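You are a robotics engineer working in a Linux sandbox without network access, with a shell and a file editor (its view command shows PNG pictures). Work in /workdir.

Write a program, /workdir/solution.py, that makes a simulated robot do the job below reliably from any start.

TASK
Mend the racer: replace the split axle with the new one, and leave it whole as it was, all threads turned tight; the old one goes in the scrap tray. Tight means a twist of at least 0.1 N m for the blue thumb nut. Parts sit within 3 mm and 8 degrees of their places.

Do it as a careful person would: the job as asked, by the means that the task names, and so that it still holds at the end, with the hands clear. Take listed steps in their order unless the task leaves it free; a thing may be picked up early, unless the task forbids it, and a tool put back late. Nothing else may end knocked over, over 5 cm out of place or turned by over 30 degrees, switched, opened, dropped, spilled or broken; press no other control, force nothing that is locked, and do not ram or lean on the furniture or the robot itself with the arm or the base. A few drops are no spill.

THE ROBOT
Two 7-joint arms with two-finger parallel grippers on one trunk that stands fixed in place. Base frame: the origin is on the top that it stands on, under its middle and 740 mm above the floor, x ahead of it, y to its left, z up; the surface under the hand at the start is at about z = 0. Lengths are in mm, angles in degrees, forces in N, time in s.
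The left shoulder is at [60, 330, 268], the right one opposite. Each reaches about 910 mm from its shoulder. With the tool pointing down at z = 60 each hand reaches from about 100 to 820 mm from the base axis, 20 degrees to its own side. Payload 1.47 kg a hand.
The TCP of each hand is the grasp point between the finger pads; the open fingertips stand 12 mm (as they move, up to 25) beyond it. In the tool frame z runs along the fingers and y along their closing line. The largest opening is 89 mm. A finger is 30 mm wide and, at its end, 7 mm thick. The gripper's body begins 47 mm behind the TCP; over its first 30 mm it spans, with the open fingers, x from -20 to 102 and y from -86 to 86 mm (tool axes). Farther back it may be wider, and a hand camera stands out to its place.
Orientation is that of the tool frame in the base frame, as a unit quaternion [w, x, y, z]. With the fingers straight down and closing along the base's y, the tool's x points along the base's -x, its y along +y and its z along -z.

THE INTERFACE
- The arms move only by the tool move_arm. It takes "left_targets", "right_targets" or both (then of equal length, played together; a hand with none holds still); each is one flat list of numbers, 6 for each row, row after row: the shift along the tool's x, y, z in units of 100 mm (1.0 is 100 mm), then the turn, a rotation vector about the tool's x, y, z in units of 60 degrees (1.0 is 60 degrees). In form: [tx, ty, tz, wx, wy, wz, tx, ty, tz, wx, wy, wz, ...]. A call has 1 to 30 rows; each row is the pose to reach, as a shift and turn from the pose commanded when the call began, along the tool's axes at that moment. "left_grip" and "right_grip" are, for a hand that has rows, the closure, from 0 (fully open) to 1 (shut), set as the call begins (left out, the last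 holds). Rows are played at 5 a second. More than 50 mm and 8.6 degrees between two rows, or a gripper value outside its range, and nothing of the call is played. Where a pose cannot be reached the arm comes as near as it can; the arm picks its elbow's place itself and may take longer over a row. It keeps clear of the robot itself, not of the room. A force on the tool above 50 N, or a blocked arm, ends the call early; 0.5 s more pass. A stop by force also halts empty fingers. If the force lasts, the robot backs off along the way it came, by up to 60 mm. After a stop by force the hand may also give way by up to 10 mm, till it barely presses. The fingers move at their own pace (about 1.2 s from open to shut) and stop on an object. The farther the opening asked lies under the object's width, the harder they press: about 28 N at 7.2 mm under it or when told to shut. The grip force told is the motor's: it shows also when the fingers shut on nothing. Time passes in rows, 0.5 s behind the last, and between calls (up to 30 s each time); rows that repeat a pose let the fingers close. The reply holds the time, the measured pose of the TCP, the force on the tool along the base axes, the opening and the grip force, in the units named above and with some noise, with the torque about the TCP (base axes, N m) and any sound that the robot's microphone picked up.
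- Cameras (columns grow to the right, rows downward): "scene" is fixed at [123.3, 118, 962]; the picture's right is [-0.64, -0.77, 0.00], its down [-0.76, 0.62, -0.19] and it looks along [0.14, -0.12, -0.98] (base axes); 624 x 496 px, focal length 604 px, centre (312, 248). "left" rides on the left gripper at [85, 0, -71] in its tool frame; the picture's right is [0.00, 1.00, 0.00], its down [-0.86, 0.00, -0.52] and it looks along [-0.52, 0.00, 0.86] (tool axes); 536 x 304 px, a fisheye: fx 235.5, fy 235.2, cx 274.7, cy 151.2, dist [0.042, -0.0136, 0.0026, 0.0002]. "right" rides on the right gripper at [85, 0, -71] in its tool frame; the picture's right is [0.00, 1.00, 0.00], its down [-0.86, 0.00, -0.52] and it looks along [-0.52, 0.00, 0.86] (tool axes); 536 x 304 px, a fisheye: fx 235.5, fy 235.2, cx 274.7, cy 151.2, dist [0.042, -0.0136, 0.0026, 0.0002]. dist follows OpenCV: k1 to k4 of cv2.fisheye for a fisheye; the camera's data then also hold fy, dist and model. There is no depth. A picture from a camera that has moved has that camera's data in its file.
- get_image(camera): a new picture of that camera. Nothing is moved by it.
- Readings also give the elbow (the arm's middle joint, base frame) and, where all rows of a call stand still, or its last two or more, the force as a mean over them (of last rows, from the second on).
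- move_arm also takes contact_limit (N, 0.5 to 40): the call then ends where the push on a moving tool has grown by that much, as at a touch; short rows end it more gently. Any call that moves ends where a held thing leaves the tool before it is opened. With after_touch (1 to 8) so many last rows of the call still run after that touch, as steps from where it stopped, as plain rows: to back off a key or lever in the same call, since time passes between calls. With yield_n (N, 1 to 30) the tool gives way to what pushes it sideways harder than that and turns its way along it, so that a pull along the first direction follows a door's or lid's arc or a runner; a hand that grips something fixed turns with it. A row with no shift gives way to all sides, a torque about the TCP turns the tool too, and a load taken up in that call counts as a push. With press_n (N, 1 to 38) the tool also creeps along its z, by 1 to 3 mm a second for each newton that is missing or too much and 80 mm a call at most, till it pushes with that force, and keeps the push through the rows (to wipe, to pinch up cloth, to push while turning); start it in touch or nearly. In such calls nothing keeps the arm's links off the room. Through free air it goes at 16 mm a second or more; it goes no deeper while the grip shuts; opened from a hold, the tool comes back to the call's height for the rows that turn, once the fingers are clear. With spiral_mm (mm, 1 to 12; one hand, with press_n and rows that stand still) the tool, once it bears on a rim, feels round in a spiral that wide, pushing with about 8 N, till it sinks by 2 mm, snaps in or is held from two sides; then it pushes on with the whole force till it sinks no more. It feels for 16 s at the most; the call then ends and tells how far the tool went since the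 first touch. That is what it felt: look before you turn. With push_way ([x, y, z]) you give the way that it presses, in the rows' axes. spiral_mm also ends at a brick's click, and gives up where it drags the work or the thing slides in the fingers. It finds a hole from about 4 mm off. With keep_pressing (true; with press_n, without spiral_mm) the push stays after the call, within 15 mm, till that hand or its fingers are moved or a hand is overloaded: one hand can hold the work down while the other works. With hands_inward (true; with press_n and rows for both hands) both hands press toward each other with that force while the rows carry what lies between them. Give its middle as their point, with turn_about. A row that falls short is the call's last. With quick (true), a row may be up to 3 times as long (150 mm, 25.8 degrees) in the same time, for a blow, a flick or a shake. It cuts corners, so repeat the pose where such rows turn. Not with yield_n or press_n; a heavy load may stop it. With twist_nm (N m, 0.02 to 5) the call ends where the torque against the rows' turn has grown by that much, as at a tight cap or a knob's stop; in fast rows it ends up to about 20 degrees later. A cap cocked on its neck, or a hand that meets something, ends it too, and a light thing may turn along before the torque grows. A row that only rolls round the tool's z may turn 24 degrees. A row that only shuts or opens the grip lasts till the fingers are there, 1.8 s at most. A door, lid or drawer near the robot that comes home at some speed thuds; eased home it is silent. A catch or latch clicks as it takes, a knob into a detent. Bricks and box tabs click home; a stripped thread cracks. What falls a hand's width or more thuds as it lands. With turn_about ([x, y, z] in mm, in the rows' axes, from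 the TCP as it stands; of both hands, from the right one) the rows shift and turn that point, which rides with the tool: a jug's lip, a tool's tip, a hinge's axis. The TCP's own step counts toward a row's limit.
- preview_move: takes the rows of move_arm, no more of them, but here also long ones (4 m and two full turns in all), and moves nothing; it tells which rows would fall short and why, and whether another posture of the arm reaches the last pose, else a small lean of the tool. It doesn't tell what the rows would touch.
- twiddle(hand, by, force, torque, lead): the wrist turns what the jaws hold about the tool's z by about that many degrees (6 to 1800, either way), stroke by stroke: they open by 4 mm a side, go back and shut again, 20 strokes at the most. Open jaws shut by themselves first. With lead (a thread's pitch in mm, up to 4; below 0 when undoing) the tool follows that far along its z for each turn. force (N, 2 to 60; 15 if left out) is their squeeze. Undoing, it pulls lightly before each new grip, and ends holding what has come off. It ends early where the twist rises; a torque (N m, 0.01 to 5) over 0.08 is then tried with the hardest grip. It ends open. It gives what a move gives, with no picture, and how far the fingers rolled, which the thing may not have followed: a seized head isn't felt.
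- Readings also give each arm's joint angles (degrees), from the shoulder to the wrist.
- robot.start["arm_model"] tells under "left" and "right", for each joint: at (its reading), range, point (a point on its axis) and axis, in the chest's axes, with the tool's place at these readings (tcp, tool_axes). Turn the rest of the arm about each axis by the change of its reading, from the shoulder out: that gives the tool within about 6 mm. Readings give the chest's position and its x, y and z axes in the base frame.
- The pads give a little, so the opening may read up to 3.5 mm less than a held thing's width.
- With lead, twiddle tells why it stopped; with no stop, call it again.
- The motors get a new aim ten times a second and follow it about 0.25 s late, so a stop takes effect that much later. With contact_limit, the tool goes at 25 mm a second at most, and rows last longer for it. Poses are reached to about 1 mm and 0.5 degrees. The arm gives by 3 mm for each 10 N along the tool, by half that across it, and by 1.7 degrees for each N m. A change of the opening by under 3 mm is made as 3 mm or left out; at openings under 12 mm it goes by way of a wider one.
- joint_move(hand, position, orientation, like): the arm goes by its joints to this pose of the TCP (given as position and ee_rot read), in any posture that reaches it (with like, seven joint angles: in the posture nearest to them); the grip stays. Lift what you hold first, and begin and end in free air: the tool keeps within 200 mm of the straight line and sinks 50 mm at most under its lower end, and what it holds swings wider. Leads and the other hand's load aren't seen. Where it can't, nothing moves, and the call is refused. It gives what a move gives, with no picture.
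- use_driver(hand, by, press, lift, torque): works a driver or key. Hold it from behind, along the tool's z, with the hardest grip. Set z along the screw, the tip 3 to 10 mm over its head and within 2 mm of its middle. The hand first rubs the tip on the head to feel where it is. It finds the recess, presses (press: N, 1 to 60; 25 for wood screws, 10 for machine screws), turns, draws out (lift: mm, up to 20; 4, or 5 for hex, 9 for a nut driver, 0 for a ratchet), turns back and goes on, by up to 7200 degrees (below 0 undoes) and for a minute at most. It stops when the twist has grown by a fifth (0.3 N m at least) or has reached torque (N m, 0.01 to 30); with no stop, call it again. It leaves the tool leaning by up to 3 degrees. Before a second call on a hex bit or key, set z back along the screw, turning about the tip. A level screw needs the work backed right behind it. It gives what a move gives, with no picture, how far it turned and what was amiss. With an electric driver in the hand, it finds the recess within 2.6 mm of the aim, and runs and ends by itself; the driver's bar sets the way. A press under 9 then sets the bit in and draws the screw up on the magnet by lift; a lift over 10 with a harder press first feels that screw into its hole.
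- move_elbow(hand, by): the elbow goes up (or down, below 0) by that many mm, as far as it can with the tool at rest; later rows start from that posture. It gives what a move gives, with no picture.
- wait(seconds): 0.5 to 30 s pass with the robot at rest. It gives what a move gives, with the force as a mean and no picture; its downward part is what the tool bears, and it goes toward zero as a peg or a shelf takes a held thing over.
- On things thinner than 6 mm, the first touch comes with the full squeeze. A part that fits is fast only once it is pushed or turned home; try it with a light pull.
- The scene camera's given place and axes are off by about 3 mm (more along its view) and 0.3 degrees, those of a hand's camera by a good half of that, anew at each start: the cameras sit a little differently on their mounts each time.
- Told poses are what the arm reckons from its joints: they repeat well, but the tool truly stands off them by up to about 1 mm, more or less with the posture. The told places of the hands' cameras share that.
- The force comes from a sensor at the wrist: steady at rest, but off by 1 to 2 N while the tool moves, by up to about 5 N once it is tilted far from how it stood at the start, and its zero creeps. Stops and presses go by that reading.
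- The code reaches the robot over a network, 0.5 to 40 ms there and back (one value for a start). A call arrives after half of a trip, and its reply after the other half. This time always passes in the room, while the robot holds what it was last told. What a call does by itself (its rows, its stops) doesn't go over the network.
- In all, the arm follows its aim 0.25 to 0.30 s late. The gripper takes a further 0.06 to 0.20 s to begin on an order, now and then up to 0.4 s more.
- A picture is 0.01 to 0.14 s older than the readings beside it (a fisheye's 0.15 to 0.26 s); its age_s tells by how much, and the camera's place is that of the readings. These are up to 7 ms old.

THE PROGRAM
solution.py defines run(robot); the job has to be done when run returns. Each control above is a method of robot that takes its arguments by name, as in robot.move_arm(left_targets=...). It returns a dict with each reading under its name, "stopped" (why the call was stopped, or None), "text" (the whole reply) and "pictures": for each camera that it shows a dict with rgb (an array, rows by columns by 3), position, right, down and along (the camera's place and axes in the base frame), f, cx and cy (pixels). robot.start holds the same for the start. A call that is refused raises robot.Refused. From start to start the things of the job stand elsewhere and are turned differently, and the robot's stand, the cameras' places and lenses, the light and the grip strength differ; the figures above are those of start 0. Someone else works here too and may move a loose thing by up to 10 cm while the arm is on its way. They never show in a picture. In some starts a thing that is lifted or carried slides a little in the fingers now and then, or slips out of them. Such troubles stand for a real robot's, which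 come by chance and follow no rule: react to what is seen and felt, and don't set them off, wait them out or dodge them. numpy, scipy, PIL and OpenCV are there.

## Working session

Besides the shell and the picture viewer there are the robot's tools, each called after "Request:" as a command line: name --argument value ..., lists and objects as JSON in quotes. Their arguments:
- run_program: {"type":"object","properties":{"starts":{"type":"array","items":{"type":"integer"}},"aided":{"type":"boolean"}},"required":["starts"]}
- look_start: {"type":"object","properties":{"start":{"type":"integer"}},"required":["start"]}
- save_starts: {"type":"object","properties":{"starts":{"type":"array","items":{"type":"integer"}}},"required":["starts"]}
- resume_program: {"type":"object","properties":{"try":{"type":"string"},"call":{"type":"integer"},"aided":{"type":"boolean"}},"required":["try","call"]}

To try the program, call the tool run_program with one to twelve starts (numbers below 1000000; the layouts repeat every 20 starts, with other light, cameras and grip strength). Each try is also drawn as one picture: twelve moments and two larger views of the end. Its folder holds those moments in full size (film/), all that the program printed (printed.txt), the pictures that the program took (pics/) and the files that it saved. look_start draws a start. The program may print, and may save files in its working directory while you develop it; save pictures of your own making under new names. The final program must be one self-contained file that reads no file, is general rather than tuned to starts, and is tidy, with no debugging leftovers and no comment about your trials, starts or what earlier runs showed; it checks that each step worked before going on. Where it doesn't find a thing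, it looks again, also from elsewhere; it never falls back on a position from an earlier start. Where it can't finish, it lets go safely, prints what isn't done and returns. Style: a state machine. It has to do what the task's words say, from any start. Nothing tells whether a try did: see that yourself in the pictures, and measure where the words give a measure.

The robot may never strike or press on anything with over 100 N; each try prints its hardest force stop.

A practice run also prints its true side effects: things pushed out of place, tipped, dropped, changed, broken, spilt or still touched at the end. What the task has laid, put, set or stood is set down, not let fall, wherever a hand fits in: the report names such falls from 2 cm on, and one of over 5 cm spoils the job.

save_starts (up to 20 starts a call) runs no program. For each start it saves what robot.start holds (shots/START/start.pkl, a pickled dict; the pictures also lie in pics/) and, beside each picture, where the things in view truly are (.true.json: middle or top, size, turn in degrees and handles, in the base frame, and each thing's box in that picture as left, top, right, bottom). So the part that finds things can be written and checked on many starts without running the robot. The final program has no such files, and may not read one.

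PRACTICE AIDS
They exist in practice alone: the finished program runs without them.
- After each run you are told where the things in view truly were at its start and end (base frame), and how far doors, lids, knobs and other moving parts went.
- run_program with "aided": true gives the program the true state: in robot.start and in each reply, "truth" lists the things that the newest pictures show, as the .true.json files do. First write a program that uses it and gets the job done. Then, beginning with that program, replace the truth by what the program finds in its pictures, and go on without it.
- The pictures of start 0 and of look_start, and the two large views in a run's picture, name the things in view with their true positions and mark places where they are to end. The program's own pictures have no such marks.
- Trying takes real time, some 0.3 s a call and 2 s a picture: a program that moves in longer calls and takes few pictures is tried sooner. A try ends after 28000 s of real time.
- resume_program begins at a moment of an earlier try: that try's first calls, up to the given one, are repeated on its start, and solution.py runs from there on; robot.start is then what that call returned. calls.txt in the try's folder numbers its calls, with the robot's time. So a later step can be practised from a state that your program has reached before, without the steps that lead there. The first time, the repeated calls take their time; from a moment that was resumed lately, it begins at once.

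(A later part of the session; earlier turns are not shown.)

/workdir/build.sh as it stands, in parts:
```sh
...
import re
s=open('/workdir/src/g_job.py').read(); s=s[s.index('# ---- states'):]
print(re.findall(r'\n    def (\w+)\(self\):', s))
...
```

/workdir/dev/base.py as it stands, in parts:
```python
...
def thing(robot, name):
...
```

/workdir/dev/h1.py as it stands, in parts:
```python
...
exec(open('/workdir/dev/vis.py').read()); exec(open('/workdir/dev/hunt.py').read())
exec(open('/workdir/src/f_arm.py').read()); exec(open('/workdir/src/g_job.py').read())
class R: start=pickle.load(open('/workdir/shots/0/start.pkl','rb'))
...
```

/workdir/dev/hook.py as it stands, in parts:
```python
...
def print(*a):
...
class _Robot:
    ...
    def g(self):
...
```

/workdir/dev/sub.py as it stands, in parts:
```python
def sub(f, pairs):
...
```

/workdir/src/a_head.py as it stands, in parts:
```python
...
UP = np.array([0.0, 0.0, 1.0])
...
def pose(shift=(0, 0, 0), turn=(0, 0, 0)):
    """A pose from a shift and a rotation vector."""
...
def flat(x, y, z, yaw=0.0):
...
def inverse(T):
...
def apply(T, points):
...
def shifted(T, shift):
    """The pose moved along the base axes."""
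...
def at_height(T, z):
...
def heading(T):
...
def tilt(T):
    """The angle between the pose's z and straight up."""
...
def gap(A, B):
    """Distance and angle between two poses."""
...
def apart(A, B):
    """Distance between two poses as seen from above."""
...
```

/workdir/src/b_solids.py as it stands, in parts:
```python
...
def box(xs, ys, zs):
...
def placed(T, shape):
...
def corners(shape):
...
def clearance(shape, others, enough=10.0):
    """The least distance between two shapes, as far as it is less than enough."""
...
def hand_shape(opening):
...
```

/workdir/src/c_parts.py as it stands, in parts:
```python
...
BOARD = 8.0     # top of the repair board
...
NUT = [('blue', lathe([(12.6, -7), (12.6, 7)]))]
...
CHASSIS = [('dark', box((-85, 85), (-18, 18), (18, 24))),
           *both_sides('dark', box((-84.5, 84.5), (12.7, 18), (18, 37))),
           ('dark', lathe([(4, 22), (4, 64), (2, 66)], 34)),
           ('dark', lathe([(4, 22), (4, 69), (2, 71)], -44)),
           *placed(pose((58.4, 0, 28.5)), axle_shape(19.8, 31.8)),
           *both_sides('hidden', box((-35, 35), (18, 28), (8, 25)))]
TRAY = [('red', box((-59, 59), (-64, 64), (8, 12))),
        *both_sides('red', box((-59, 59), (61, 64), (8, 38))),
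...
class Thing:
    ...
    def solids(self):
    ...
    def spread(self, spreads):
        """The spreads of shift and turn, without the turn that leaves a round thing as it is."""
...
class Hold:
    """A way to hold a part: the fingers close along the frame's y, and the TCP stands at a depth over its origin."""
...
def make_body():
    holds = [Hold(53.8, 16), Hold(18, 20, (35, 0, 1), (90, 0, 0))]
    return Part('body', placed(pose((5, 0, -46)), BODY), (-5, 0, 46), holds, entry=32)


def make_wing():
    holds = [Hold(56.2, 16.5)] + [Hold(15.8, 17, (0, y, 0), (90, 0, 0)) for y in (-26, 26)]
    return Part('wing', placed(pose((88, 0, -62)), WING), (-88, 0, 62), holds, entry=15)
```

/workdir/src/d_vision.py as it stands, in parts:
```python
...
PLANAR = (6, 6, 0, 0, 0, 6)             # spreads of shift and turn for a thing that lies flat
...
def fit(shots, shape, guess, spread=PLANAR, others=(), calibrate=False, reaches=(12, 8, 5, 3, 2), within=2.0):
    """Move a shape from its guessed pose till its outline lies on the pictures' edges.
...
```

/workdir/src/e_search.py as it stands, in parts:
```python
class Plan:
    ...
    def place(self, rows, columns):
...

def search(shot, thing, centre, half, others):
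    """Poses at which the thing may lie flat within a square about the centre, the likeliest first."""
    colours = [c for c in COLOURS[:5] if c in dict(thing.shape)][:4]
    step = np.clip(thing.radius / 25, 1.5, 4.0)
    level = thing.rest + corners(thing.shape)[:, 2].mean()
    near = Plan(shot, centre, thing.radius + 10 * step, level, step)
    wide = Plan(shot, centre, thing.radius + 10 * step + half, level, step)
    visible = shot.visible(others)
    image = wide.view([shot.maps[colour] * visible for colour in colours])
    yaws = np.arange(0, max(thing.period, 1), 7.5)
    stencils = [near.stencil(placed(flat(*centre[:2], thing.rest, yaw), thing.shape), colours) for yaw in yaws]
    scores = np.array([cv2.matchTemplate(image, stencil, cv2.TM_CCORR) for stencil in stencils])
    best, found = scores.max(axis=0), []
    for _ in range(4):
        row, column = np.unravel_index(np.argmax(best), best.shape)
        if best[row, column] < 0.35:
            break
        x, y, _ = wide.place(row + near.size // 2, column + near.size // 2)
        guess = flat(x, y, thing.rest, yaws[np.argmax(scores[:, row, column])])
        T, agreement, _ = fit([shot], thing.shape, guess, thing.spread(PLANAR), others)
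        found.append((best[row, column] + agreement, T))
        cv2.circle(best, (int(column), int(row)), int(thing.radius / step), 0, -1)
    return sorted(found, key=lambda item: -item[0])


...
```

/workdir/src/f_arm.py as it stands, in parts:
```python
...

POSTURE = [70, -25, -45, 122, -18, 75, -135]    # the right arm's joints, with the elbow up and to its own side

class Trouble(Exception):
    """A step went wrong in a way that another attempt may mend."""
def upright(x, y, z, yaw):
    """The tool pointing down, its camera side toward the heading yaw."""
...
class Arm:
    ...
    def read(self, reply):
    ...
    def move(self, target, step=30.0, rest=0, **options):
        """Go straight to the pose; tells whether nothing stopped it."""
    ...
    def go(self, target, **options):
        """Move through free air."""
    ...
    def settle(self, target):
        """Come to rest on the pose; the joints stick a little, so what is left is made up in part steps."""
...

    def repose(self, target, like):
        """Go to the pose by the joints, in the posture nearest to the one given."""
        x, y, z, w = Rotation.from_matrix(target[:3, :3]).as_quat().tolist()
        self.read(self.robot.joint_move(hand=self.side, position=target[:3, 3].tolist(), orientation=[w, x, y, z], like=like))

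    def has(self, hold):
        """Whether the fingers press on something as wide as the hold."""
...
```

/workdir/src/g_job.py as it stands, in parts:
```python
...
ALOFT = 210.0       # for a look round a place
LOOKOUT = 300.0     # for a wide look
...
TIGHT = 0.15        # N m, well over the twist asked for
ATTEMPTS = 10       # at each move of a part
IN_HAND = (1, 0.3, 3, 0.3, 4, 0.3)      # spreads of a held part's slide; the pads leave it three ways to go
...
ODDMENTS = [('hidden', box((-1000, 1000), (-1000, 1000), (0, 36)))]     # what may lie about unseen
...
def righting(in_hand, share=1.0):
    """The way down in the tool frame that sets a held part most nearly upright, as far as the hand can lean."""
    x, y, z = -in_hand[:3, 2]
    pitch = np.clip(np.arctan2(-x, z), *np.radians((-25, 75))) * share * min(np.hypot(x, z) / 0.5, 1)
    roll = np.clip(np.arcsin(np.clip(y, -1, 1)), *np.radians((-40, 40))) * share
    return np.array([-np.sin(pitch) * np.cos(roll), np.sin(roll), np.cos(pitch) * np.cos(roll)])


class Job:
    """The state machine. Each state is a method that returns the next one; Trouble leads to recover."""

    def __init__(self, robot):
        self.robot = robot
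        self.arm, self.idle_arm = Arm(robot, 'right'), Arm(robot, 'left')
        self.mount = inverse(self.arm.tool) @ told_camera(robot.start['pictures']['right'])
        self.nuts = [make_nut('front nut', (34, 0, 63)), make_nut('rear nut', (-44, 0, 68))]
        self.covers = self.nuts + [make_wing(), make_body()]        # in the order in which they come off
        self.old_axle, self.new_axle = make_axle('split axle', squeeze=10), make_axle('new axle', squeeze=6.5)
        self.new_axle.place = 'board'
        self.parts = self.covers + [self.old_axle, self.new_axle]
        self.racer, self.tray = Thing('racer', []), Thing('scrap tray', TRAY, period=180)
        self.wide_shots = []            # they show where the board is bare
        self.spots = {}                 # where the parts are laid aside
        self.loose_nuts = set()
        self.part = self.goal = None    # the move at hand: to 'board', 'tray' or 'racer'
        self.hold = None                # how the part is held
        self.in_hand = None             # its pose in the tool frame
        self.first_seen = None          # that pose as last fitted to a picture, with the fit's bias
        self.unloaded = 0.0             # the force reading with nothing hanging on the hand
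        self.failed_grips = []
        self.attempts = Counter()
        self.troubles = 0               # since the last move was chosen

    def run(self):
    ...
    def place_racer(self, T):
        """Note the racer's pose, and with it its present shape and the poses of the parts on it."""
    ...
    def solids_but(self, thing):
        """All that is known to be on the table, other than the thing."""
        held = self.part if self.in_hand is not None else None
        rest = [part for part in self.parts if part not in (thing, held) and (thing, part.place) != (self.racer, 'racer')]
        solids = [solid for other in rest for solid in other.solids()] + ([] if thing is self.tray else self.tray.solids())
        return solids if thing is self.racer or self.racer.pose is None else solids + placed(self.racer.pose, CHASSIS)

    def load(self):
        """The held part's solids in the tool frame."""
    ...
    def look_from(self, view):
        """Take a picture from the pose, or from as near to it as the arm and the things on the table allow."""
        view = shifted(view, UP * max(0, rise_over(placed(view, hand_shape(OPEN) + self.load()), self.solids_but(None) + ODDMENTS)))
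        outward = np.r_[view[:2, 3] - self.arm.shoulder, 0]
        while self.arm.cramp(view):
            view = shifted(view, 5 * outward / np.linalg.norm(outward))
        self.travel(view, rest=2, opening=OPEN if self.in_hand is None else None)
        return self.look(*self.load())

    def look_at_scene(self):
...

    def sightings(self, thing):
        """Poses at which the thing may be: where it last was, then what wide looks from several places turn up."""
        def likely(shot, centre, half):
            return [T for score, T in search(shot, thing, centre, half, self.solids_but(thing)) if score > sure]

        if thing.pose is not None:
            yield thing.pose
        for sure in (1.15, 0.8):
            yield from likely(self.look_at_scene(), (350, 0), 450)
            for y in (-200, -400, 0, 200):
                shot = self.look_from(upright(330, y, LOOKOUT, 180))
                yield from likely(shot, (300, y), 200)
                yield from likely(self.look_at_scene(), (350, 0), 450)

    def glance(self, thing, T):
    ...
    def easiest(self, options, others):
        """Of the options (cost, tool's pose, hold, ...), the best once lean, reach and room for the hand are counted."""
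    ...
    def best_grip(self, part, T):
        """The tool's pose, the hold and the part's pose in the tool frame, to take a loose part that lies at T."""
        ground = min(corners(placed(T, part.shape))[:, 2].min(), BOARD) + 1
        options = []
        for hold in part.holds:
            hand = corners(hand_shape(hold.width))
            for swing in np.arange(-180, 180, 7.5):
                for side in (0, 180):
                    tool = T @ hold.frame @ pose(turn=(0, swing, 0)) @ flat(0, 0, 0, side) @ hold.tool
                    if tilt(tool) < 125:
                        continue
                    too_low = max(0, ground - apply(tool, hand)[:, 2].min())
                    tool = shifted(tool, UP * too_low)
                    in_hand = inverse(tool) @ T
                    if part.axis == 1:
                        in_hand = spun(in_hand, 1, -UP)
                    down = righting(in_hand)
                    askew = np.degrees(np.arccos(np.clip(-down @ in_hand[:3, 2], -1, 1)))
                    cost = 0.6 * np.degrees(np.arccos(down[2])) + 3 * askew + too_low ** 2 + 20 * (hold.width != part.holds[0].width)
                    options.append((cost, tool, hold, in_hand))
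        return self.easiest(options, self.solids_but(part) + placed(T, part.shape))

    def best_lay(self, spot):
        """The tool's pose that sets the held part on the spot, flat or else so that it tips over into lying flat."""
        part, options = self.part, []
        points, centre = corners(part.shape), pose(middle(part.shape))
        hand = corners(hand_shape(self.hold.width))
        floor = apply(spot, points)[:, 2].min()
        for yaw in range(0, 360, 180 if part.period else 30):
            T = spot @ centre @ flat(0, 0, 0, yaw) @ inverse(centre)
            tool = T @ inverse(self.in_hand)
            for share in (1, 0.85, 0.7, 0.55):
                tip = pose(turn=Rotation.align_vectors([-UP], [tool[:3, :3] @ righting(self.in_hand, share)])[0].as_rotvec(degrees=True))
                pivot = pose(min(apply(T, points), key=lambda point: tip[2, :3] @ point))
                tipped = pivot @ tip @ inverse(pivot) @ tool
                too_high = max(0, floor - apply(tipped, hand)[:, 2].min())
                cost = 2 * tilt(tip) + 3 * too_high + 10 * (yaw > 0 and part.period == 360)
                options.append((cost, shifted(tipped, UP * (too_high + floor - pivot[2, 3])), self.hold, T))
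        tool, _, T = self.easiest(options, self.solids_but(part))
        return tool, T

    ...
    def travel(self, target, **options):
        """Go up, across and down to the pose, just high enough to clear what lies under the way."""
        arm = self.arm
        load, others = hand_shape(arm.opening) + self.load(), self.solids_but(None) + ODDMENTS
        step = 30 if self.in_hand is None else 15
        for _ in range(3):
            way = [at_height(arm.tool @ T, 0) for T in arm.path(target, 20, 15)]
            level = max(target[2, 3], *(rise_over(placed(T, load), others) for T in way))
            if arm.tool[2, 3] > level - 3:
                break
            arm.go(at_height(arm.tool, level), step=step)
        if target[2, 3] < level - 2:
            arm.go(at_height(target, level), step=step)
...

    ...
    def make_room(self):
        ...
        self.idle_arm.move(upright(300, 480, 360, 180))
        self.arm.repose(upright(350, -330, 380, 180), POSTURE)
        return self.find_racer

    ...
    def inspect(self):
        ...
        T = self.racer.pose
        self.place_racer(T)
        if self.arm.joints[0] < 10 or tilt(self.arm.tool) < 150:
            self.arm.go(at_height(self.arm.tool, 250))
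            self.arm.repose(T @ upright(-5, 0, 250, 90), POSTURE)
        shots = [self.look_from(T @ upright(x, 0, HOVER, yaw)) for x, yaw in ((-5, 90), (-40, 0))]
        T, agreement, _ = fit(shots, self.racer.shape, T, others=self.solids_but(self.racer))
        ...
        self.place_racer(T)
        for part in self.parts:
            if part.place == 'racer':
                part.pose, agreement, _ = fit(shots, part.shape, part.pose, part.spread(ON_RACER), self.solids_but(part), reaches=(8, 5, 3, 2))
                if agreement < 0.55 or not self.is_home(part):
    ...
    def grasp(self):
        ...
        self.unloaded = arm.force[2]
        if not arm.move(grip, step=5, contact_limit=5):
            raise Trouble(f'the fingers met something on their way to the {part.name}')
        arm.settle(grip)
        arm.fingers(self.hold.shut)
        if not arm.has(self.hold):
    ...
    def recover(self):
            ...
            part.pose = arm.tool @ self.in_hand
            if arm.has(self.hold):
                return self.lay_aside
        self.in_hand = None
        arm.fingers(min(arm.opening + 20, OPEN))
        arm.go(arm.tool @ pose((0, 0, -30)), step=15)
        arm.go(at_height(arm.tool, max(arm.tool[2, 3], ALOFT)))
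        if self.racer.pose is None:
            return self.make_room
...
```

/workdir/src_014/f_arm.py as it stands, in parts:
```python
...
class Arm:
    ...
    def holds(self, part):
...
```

View /workdir/dev/m.png

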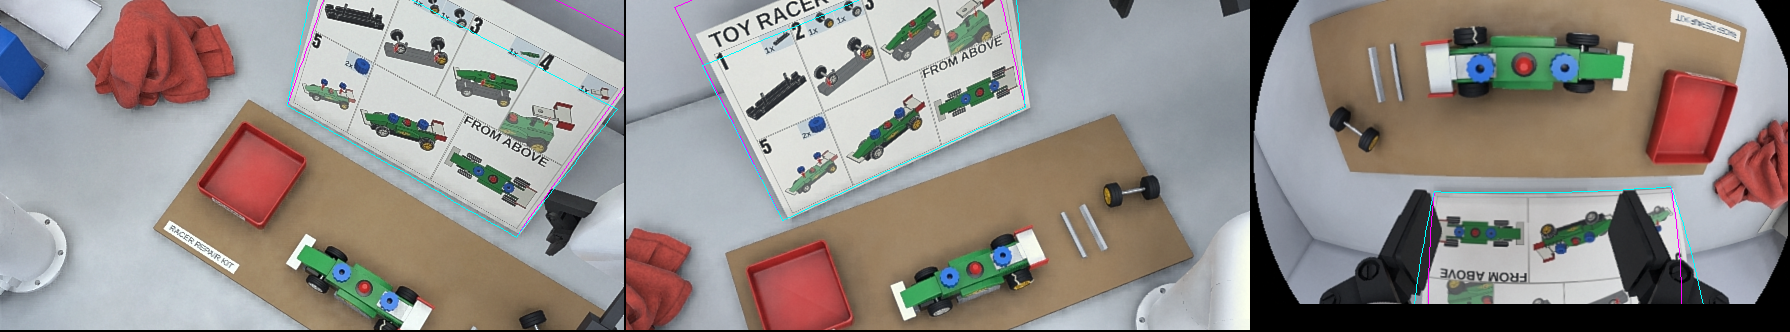

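```bash
cd /workdir && cat > dev/e1.py <<'E'
exec(open('dev/sub.py').read())
sub('src/c_parts.py', [
("""TRAY = [""", """CRADLE = [('white', box((x - 2.5, x + 2.5), (-48, 28), (8, 16))) for x in (-201.5, -168.5)]
BACKDROP = [('hidden', box((-340, 340), (-900, -near), (0, top)))       # the room of the leaflet, which leans behind the board
            for near, top in ((190, 60), (226, 120), (262, 190), (305, 268))]
TRAY = ["""),
("holds = [Hold(53.8, 16), Hold(18, 20, (35, 0, 1), (90, 0, 0))]",
 "holds = [Hold(53.8, 16), Hold(18, 28, (35, 0, 1), (90, 0, 0)), Hold(16.6, 21.5, (1, 0, 15.5))]     # pods, deck, helmet"),
("holds = [Hold(56.2, 16.5)] + [Hold(15.8, 17, (0, y, 0), (90, 0, 0)) for y in (-26, 26)]",
 "holds = [Hold(56.2, 16.5), Hold(23.6, 22, (36, 0, -3.5))]       # end plates, tongue, and one end plate alone\n"
 "    holds += [Hold(15, 17, (0, y, -0.5), (90, 0, 0)) for y in (-26, 26)]"),
])
sub('src/f_arm.py', [
("POSTURE = [70, -25, -45, 122, -18, 75, -135]", "POSTURE = [55, -25, -25, 145, -10, 60, -90] "),
('''    def repose(self, target, like):
        """Go to the pose by the joints, in the posture nearest to the one given."""
        x, y, z, w = Rotation.from_matrix(target[:3, :3]).as_quat().tolist()
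        self.read(self.robot.joint_move(hand=self.side, position=target[:3, 3].tolist(), orientation=[w, x, y, z], like=like))
''', '''    def is_contorted(self):
        return not (5 < self.joints[0] < 110 and -75 < self.joints[2] < 50)

    def straighten(self):
        """High over the table, go by the joints back into the working posture, the tool pointing down."""
        self.move(at_height(self.tool, max(self.tool[2, 3], 330)))
        if self.tool[2, 3] < 200:
            raise Trouble('the arm cannot rise')
        position = np.clip(self.tool[:3, 3], (260, -330, 330), (330, 100, 380)).tolist()
        self.read(self.robot.joint_move(hand=self.side, position=position, orientation=[0, 0, 1, 0], like=POSTURE))
'''),
])
sub('src/g_job.py', [
("ATTEMPTS = 10 ", "OUTREACH = 430.0    # how far ahead the hand may go to look before it knows where the kit stands\nATTEMPTS = 10 "),
("np.radians((-25, 75))", "np.radians((-25, 82))"),
('''

class Job:''', '''

def overhang(hand, points, down):
    """How much lower than the part the hand reaches with this way down; all in the tool frame."""
    return max(0, (hand @ down).max() - (points @ down).max())


def awkwardness(in_hand, down, fall):
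    """The cost of letting a part go askew and from a height; from 60 degrees on it may not tip into lying flat."""
    askew = np.degrees(np.arccos(np.clip(-down @ in_hand[:3, 2], -1, 1)))
    return 3 * askew + 6 * np.clip(askew - 60, 0, 35) + 3 * fall


class Job:'''),
("""        self.failed_grips = []
""", """        self.failed_grips = []
        self.followed = []              # the sightings gone after since the last move was chosen
"""),
("""else solids + placed(self.racer.pose, CHASSIS)
""", """else solids + placed(self.racer.pose, CHASSIS + CRADLE)

    def obstacles(self, thing=None):
        \"\"\"What the hand has to keep clear of, other than the thing.\"\"\"
        return self.solids_but(thing) + ([] if self.racer.pose is None else placed(self.racer.pose, BACKDROP))

    def is_in_range(self, T):
        \"\"\"Whether the hand may go to the place.\"\"\"
        if np.linalg.norm(T[:2, 3] - self.arm.shoulder) > 720:
            return False
        if self.racer.pose is None:
            return T[0, 3] < OUTREACH
        return clearance(placed(T, NUT), placed(self.racer.pose, BACKDROP)) > 1
"""),
("+ self.load()), self.solids_but(None) + ODDMENTS)))", "+ self.load()), self.obstacles() + ODDMENTS)))"),
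("self.load(), self.solids_but(None) + ODDMENTS\n", "self.load(), self.obstacles() + ODDMENTS\n"),
('''    def sightings(self, thing):
        """Poses at which the thing may be: where it last was, then what wide looks from several places turn up."""
        def likely(shot, centre, half):
            return [T for score, T in search(shot, thing, centre, half, self.solids_but(thing)) if score > sure]

        if thing.pose is not None:
            yield thing.pose
        for sure in (1.15, 0.8):
            yield from likely(self.look_at_scene(), (350, 0), 450)
            for y in (-200, -400, 0, 200):
                shot = self.look_from(upright(330, y, LOOKOUT, 180))
                yield from likely(shot, (300, y), 200)
                yield from likely(self.look_at_scene(), (350, 0), 450)
''', '''    def wide_looks(self):
        """Pictures of the table from one place after another."""
        yield self.wide_shots[-1] if self.wide_shots and not self.part else self.look_at_scene()
        for y in (-200, -400, 0, 200):
            yield self.look_from(upright(330, y, LOOKOUT, 180))
            yield self.look_at_scene()

    def sightings(self, thing):
        """Poses at which the thing may be: where it last was, then what the wide looks turn up."""
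        if thing.pose is not None:
            yield thing.pose
        for sure in (1.15, 0.8):
            for shot in self.wide_looks():
                for score, T in search(shot, thing, (250, -50), 450, self.solids_but(thing), self.is_in_range):
                    if score > sure and sum(thing is other and apart(T, U) < 20 for other, U in self.followed) < 2:
                        self.followed.append((thing, T))
                        yield T
'''),
("""                    down = righting(in_hand)
                    askew = np.degrees(np.arccos(np.clip(-down @ in_hand[:3, 2], -1, 1)))
                    cost = 0.6 * np.degrees(np.arccos(down[2])) + 3 * askew + too_low ** 2 + 20 * (hold.width != part.holds[0].width)
                    options.append((cost, tool, hold, in_hand))
        return self.easiest(options, self.solids_but(part) + placed(T, part.shape))
""", """                    down = righting(in_hand)
                    cost = awkwardness(in_hand, down, overhang(hand, apply(in_hand, points), down))
                    cost += 0.6 * np.degrees(np.arccos(down[2])) + too_low ** 2 + 20 * (hold.width != part.holds[0].width)
                    options.append((cost, tool, hold, in_hand))
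        return self.easiest(options, self.obstacles(part) + placed(T, part.shape))
"""),
("""        ground = min(corners(placed(T, part.shape))[:, 2].min(), BOARD) + 1
        options = []
""", """        points, options = corners(part.shape), []
        ground = min(apply(T, points)[:, 2].min(), BOARD) + 1
"""),
("""        part, options = self.part, []
        points, centre""", """        part, options, others = self.part, [], self.obstacles(self.part)
        points, centre"""),
("""        for yaw in range(0, 360, 180 if part.period else 30):
            T = spot @ centre @ flat(0, 0, 0, yaw) @ inverse(centre)
            tool = T @ inverse(self.in_hand)
            for share in (1, 0.85, 0.7, 0.55):
                tip = pose(turn=Rotation.align_vectors([-UP], [tool[:3, :3] @ righting(self.in_hand, share)])[0].as_rotvec(degrees=True))
                pivot = pose(min(apply(T, points), key=lambda point: tip[2, :3] @ point))
                tipped = pivot @ tip @ inverse(pivot) @ tool
                too_high = max(0, floor - apply(tipped, hand)[:, 2].min())
                cost = 2 * tilt(tip) + 3 * too_high + 10 * (yaw > 0 and part.period == 360)
                options.append((cost, shifted(tipped, UP * (too_high + floor - pivot[2, 3])), self.hold, T))
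        tool, _, T = self.easiest(options, self.solids_but(part))
""", """        for yaw in range(0, 360, 30):
            T = spot @ centre @ flat(0, 0, 0, yaw) @ inverse(centre)
            tool = T @ inverse(self.in_hand)
            as_planned = part.period == 0 or yaw % part.period == 0
            if not as_planned and clearance(placed(T, part.shape), others) < 10:
                continue
            for share in (1, 0.9, 0.8, 0.65, 0.5):
                down = righting(self.in_hand, share)
                tip = pose(turn=Rotation.align_vectors([-UP], [tool[:3, :3] @ down])[0].as_rotvec(degrees=True))
                pivot = pose(min(apply(T, points), key=lambda point: tip[2, :3] @ point))
                fall = overhang(hand, apply(self.in_hand, points), down)
                tipped = shifted(pivot @ tip @ inverse(pivot) @ tool, UP * (floor + fall - pivot[2, 3]))
                options.append((awkwardness(self.in_hand, down, fall) + 30 * (not as_planned), tipped, self.hold, T))
        tool, _, T = self.easiest(options, others)
"""),
("""        step = 30 if self.in_hand is None else 15
        for _ in range(3):
""", """        step = 30 if self.in_hand is None else 15
        if arm.is_contorted():
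            arm.straighten()
        for _ in range(3):
"""),
("        self.arm.repose(upright(350, -330, 380, 180), POSTURE)\n", "        self.arm.move(upright(330, -330, 380, 180))\n        self.arm.straighten()\n"),
("""        if self.arm.joints[0] < 10 or tilt(self.arm.tool) < 150:
            self.arm.go(at_height(self.arm.tool, 250))
            self.arm.repose(T @ upright(-5, 0, 250, 90), POSTURE)
""", ""),
("""        for part in self.parts:
            if part.place == 'racer':
                part.pose, agreement""", """        strays = [solid for part in self.parts if part.place is None for solid in part.solids()]
        for part in self.parts:
            if part.place == 'racer' and clearance(part.solids(), strays) >= 10:
                part.pose, agreement"""),
("""        self.troubles = 0
        return self.grasp""", """        self.troubles, self.followed = 0, []
        return self.grasp"""),
("""        if not arm.move(grip, step=5, contact_limit=5):
            raise Trouble(f'the fingers met something on their way to the {part.name}')
        arm.settle(grip)
""", """        if arm.move(grip, step=5, contact_limit=5):
            arm.settle(grip)
        elif gap(arm.tool, grip)[0] < 4:
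            in_hand = pose((0, 0, (inverse(arm.tool) @ grip)[2, 3])) @ in_hand
        else:
            raise Trouble(f'the fingers met something on their way to the {part.name}')
"""),
("""            if arm.has(self.hold):
                return self.lay_aside
""", """            if arm.has(self.hold):
                arm.straighten()
                return self.lay_aside
"""),
("""        arm.go(arm.tool @ pose((0, 0, -30)), step=15)
        arm.go(at_height(arm.tool, max(arm.tool[2, 3], ALOFT)))
""", """        arm.move(arm.tool @ pose((0, 0, -30)), step=15)
        arm.straighten()
"""),
])
sub('src/e_search.py', [
('''def search(shot, thing, centre, half, others):
    """Poses at which the thing may lie flat within a square about the centre, the likeliest first."""''',
'''def search(shot, thing, centre, half, others, allowed):
    """Allowed poses at which the thing may lie flat within a square about the centre, the likeliest first."""'''),
("""    for _ in range(4):
        row, column""", """    while len(found) < 4 and best.max() > 0.35:
        row, column"""),
("""        if best[row, column] < 0.35:
            break
""", ""),
("""        T, agreement, _ = fit([shot], thing.shape, guess, thing.spread(PLANAR), others)
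        found.append((best[row, column] + agreement, T))
""", """        if allowed(guess):
            T, agreement, _ = fit([shot], thing.shape, guess, thing.spread(PLANAR), others)
            found.append((best[row, column] + agreement, T))
""")])
E
python dev/e1.py && ./build.sh dev && grep -n "make_room" -A8 src/g_job.py | sed -n 1,0p; cat > dev/fake.py <<'E'
# offline: which grip and lay does the planner choose for a part lying at a given pose?
import numpy as np, time
src = ''.join(open(f'/workdir/src/{f}.py').read() for f in ('a_head','b_solids','c_parts','d_vision','e_search','f_arm','g_job')); exec(src)
start = __import__('pickle').load(open('/workdir/shots/3/start.pkl', 'rb'))
class R:
    start = start
    def preview_move(self, **k): return {}
j = Job(R()); j.place_racer(flat(280, -130, 0, 90)); j.arm.tool = upright(350, -200, 115, 90); j.arm.joints = [40,-20,0,160,0,45,-45]
P = {p.name: p for p in j.parts}
def test(name, T, off):
    for p in j.parts: p.place = 'racer'
    for n in off + ['new axle']: P[n].place = 'board'; P[n].pose = None
    j.place_racer(j.racer.pose); p = j.part = P[name]; j.in_hand = None
    T = shifted(T, UP * (8 - corners(placed(T, p.shape))[:, 2].min())); p.pose = T; p.place = None
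    t = time.time(); g, j.hold, j.in_hand = j.best_grip(p, T)
    room = clearance(placed(g, hand_shape(j.hold.open)), j.obstacles(p) + p.solids())
    tool, U = j.best_lay(flat(385, -300, p.rest, 90))
    print(f'{name} t{tilt(T):.0f}: hold {j.hold.width} lean {180 - tilt(g):.0f} z{g[2,3]:.0f} room {room:.1f} | lay lean {180 - tilt(tool):.0f} z{tool[2,3]:.0f} askew {tilt(tool @ j.in_hand):.0f} nose-up {(tool @ j.in_hand)[2,0]:.2f} yaw {heading(U):.0f} {time.time() - t:.1f}s')
top = ['front nut', 'rear nut', 'wing']
for yaw in (90, -90, 0): test('wing', flat(385, -230, 0, yaw) @ pose(turn=(180, 0, 0)), top)
test('wing', flat(385, -230, 0, 90) @ pose(turn=(180, 0, 0)) @ pose(turn=(0, -12, 0)), top)
test('wing', flat(385, -230, 0, 90) @ pose(turn=(90, 0, 0)), top)
test('wing', flat(385, -230, 0, 90) @ pose(turn=(0, -90, 0)), top)
test('wing', flat(350, -200, 0, 90), top)
test('body', flat(339, -130, 0, 88), top + ['body'])
test('body', flat(380, -130, 0, 88), top + ['body'])
test('body', flat(380, -130, 0, 88) @ pose(turn=(90, 0, 0)), top + ['body'])
test('body', flat(380, -130, 0, 88) @ pose(turn=(150, 0, 0)), top + ['body'])
test('rear nut', flat(380, -130, 0, 88) @ pose(turn=(90, 0, 0)), top[:2])
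test('rear nut', flat(430, -130, 0, 88), top[:2])
test('rear nut', flat(325, -130, 0, 88), top[:2])
test('new axle', flat(380, -330, 0, 88) @ pose(turn=(90, 0, 0)), top)
test('new axle', flat(290, -315, 0, 90), top)
test('new axle', flat(220, -295, 0, 176), top)
E
python dev/fake.py
```

```text
1468 solution.py
63:        state = self.make_room
wing t180: hold 23.6 lean 38 z40 room 0.0 | lay lean 74 z61 askew 69 nose-up 0.93 yaw -120 0.1s
wing t180: hold 23.6 lean 38 z40 room 0.0 | lay lean 74 z61 askew 69 nose-up 0.93 yaw -120 0.1s
wing t180: hold 23.6 lean 38 z40 room 0.0 | lay lean 74 z61 askew 69 nose-up 0.93 yaw -120 0.1s
wing t168: hold 56.2 lean 33 z37 room 0.0 | lay lean 82 z57 askew 53 nose-up -0.80 yaw 30 0.1s
wing t90: hold 15 lean 0 z79 room 7.5 | lay lean 40 z67 askew 50 nose-up 0.00 yaw -0 0.0s
wing t90: hold 23.6 lean 52 z71 room 7.5 | lay lean 16 z51 askew 21 nose-up 0.36 yaw 90 0.1s
wing t0: hold 56.2 lean 0 z32 room 0.0 | lay lean 0 z32 askew 0 nose-up 0.00 yaw 90 0.1s
body t0: hold 16.6 lean 0 z53 room 1.3 | lay lean 0 z53 askew 0 nose-up -0.00 yaw 90 0.1s
body t0: hold 53.8 lean 0 z32 room 7.4 | lay lean 0 z32 askew 0 nose-up -0.00 yaw 90 0.0s
body t90: hold 18 lean 0 z63 room 7.5 | lay lean 26 z61 askew 64 nose-up 0.00 yaw 90 0.0s
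body t150: hold 53.8 lean 37 z50 room 0.0 | lay lean 82 z88 askew 76 nose-up 0.97 yaw 90 0.1s
rear nut t90: hold 25.3 lean 22 z40 room 7.5 | lay lean 25 z41 askew 43 nose-up 0.00 yaw 150 0.1s
rear nut t0: hold 25.3 lean 0 z36 room 7.5 | lay lean 0 z36 askew 0 nose-up 0.00 yaw -90 0.1s
rear nut t0: hold 25.3 lean 30 z40 room 1.0 | lay lean 30 z40 askew 0 nose-up 0.00 yaw -60 0.4s
new axle t90: hold 35.6 lean 22 z91 room 7.5 | lay lean 68 z33 askew 0 nose-up 0.00 yaw 150 0.1s
new axle t0: hold 75.4 lean 0 z36 room 5.6 | lay lean 0 z36 askew 0 nose-up 0.00 yaw 90 0.1s
new axle t0: hold 75.4 lean 15 z35 room 5.6 | lay lean 0 z36 askew 0 nose-up -0.00 yaw -90 0.1s
```

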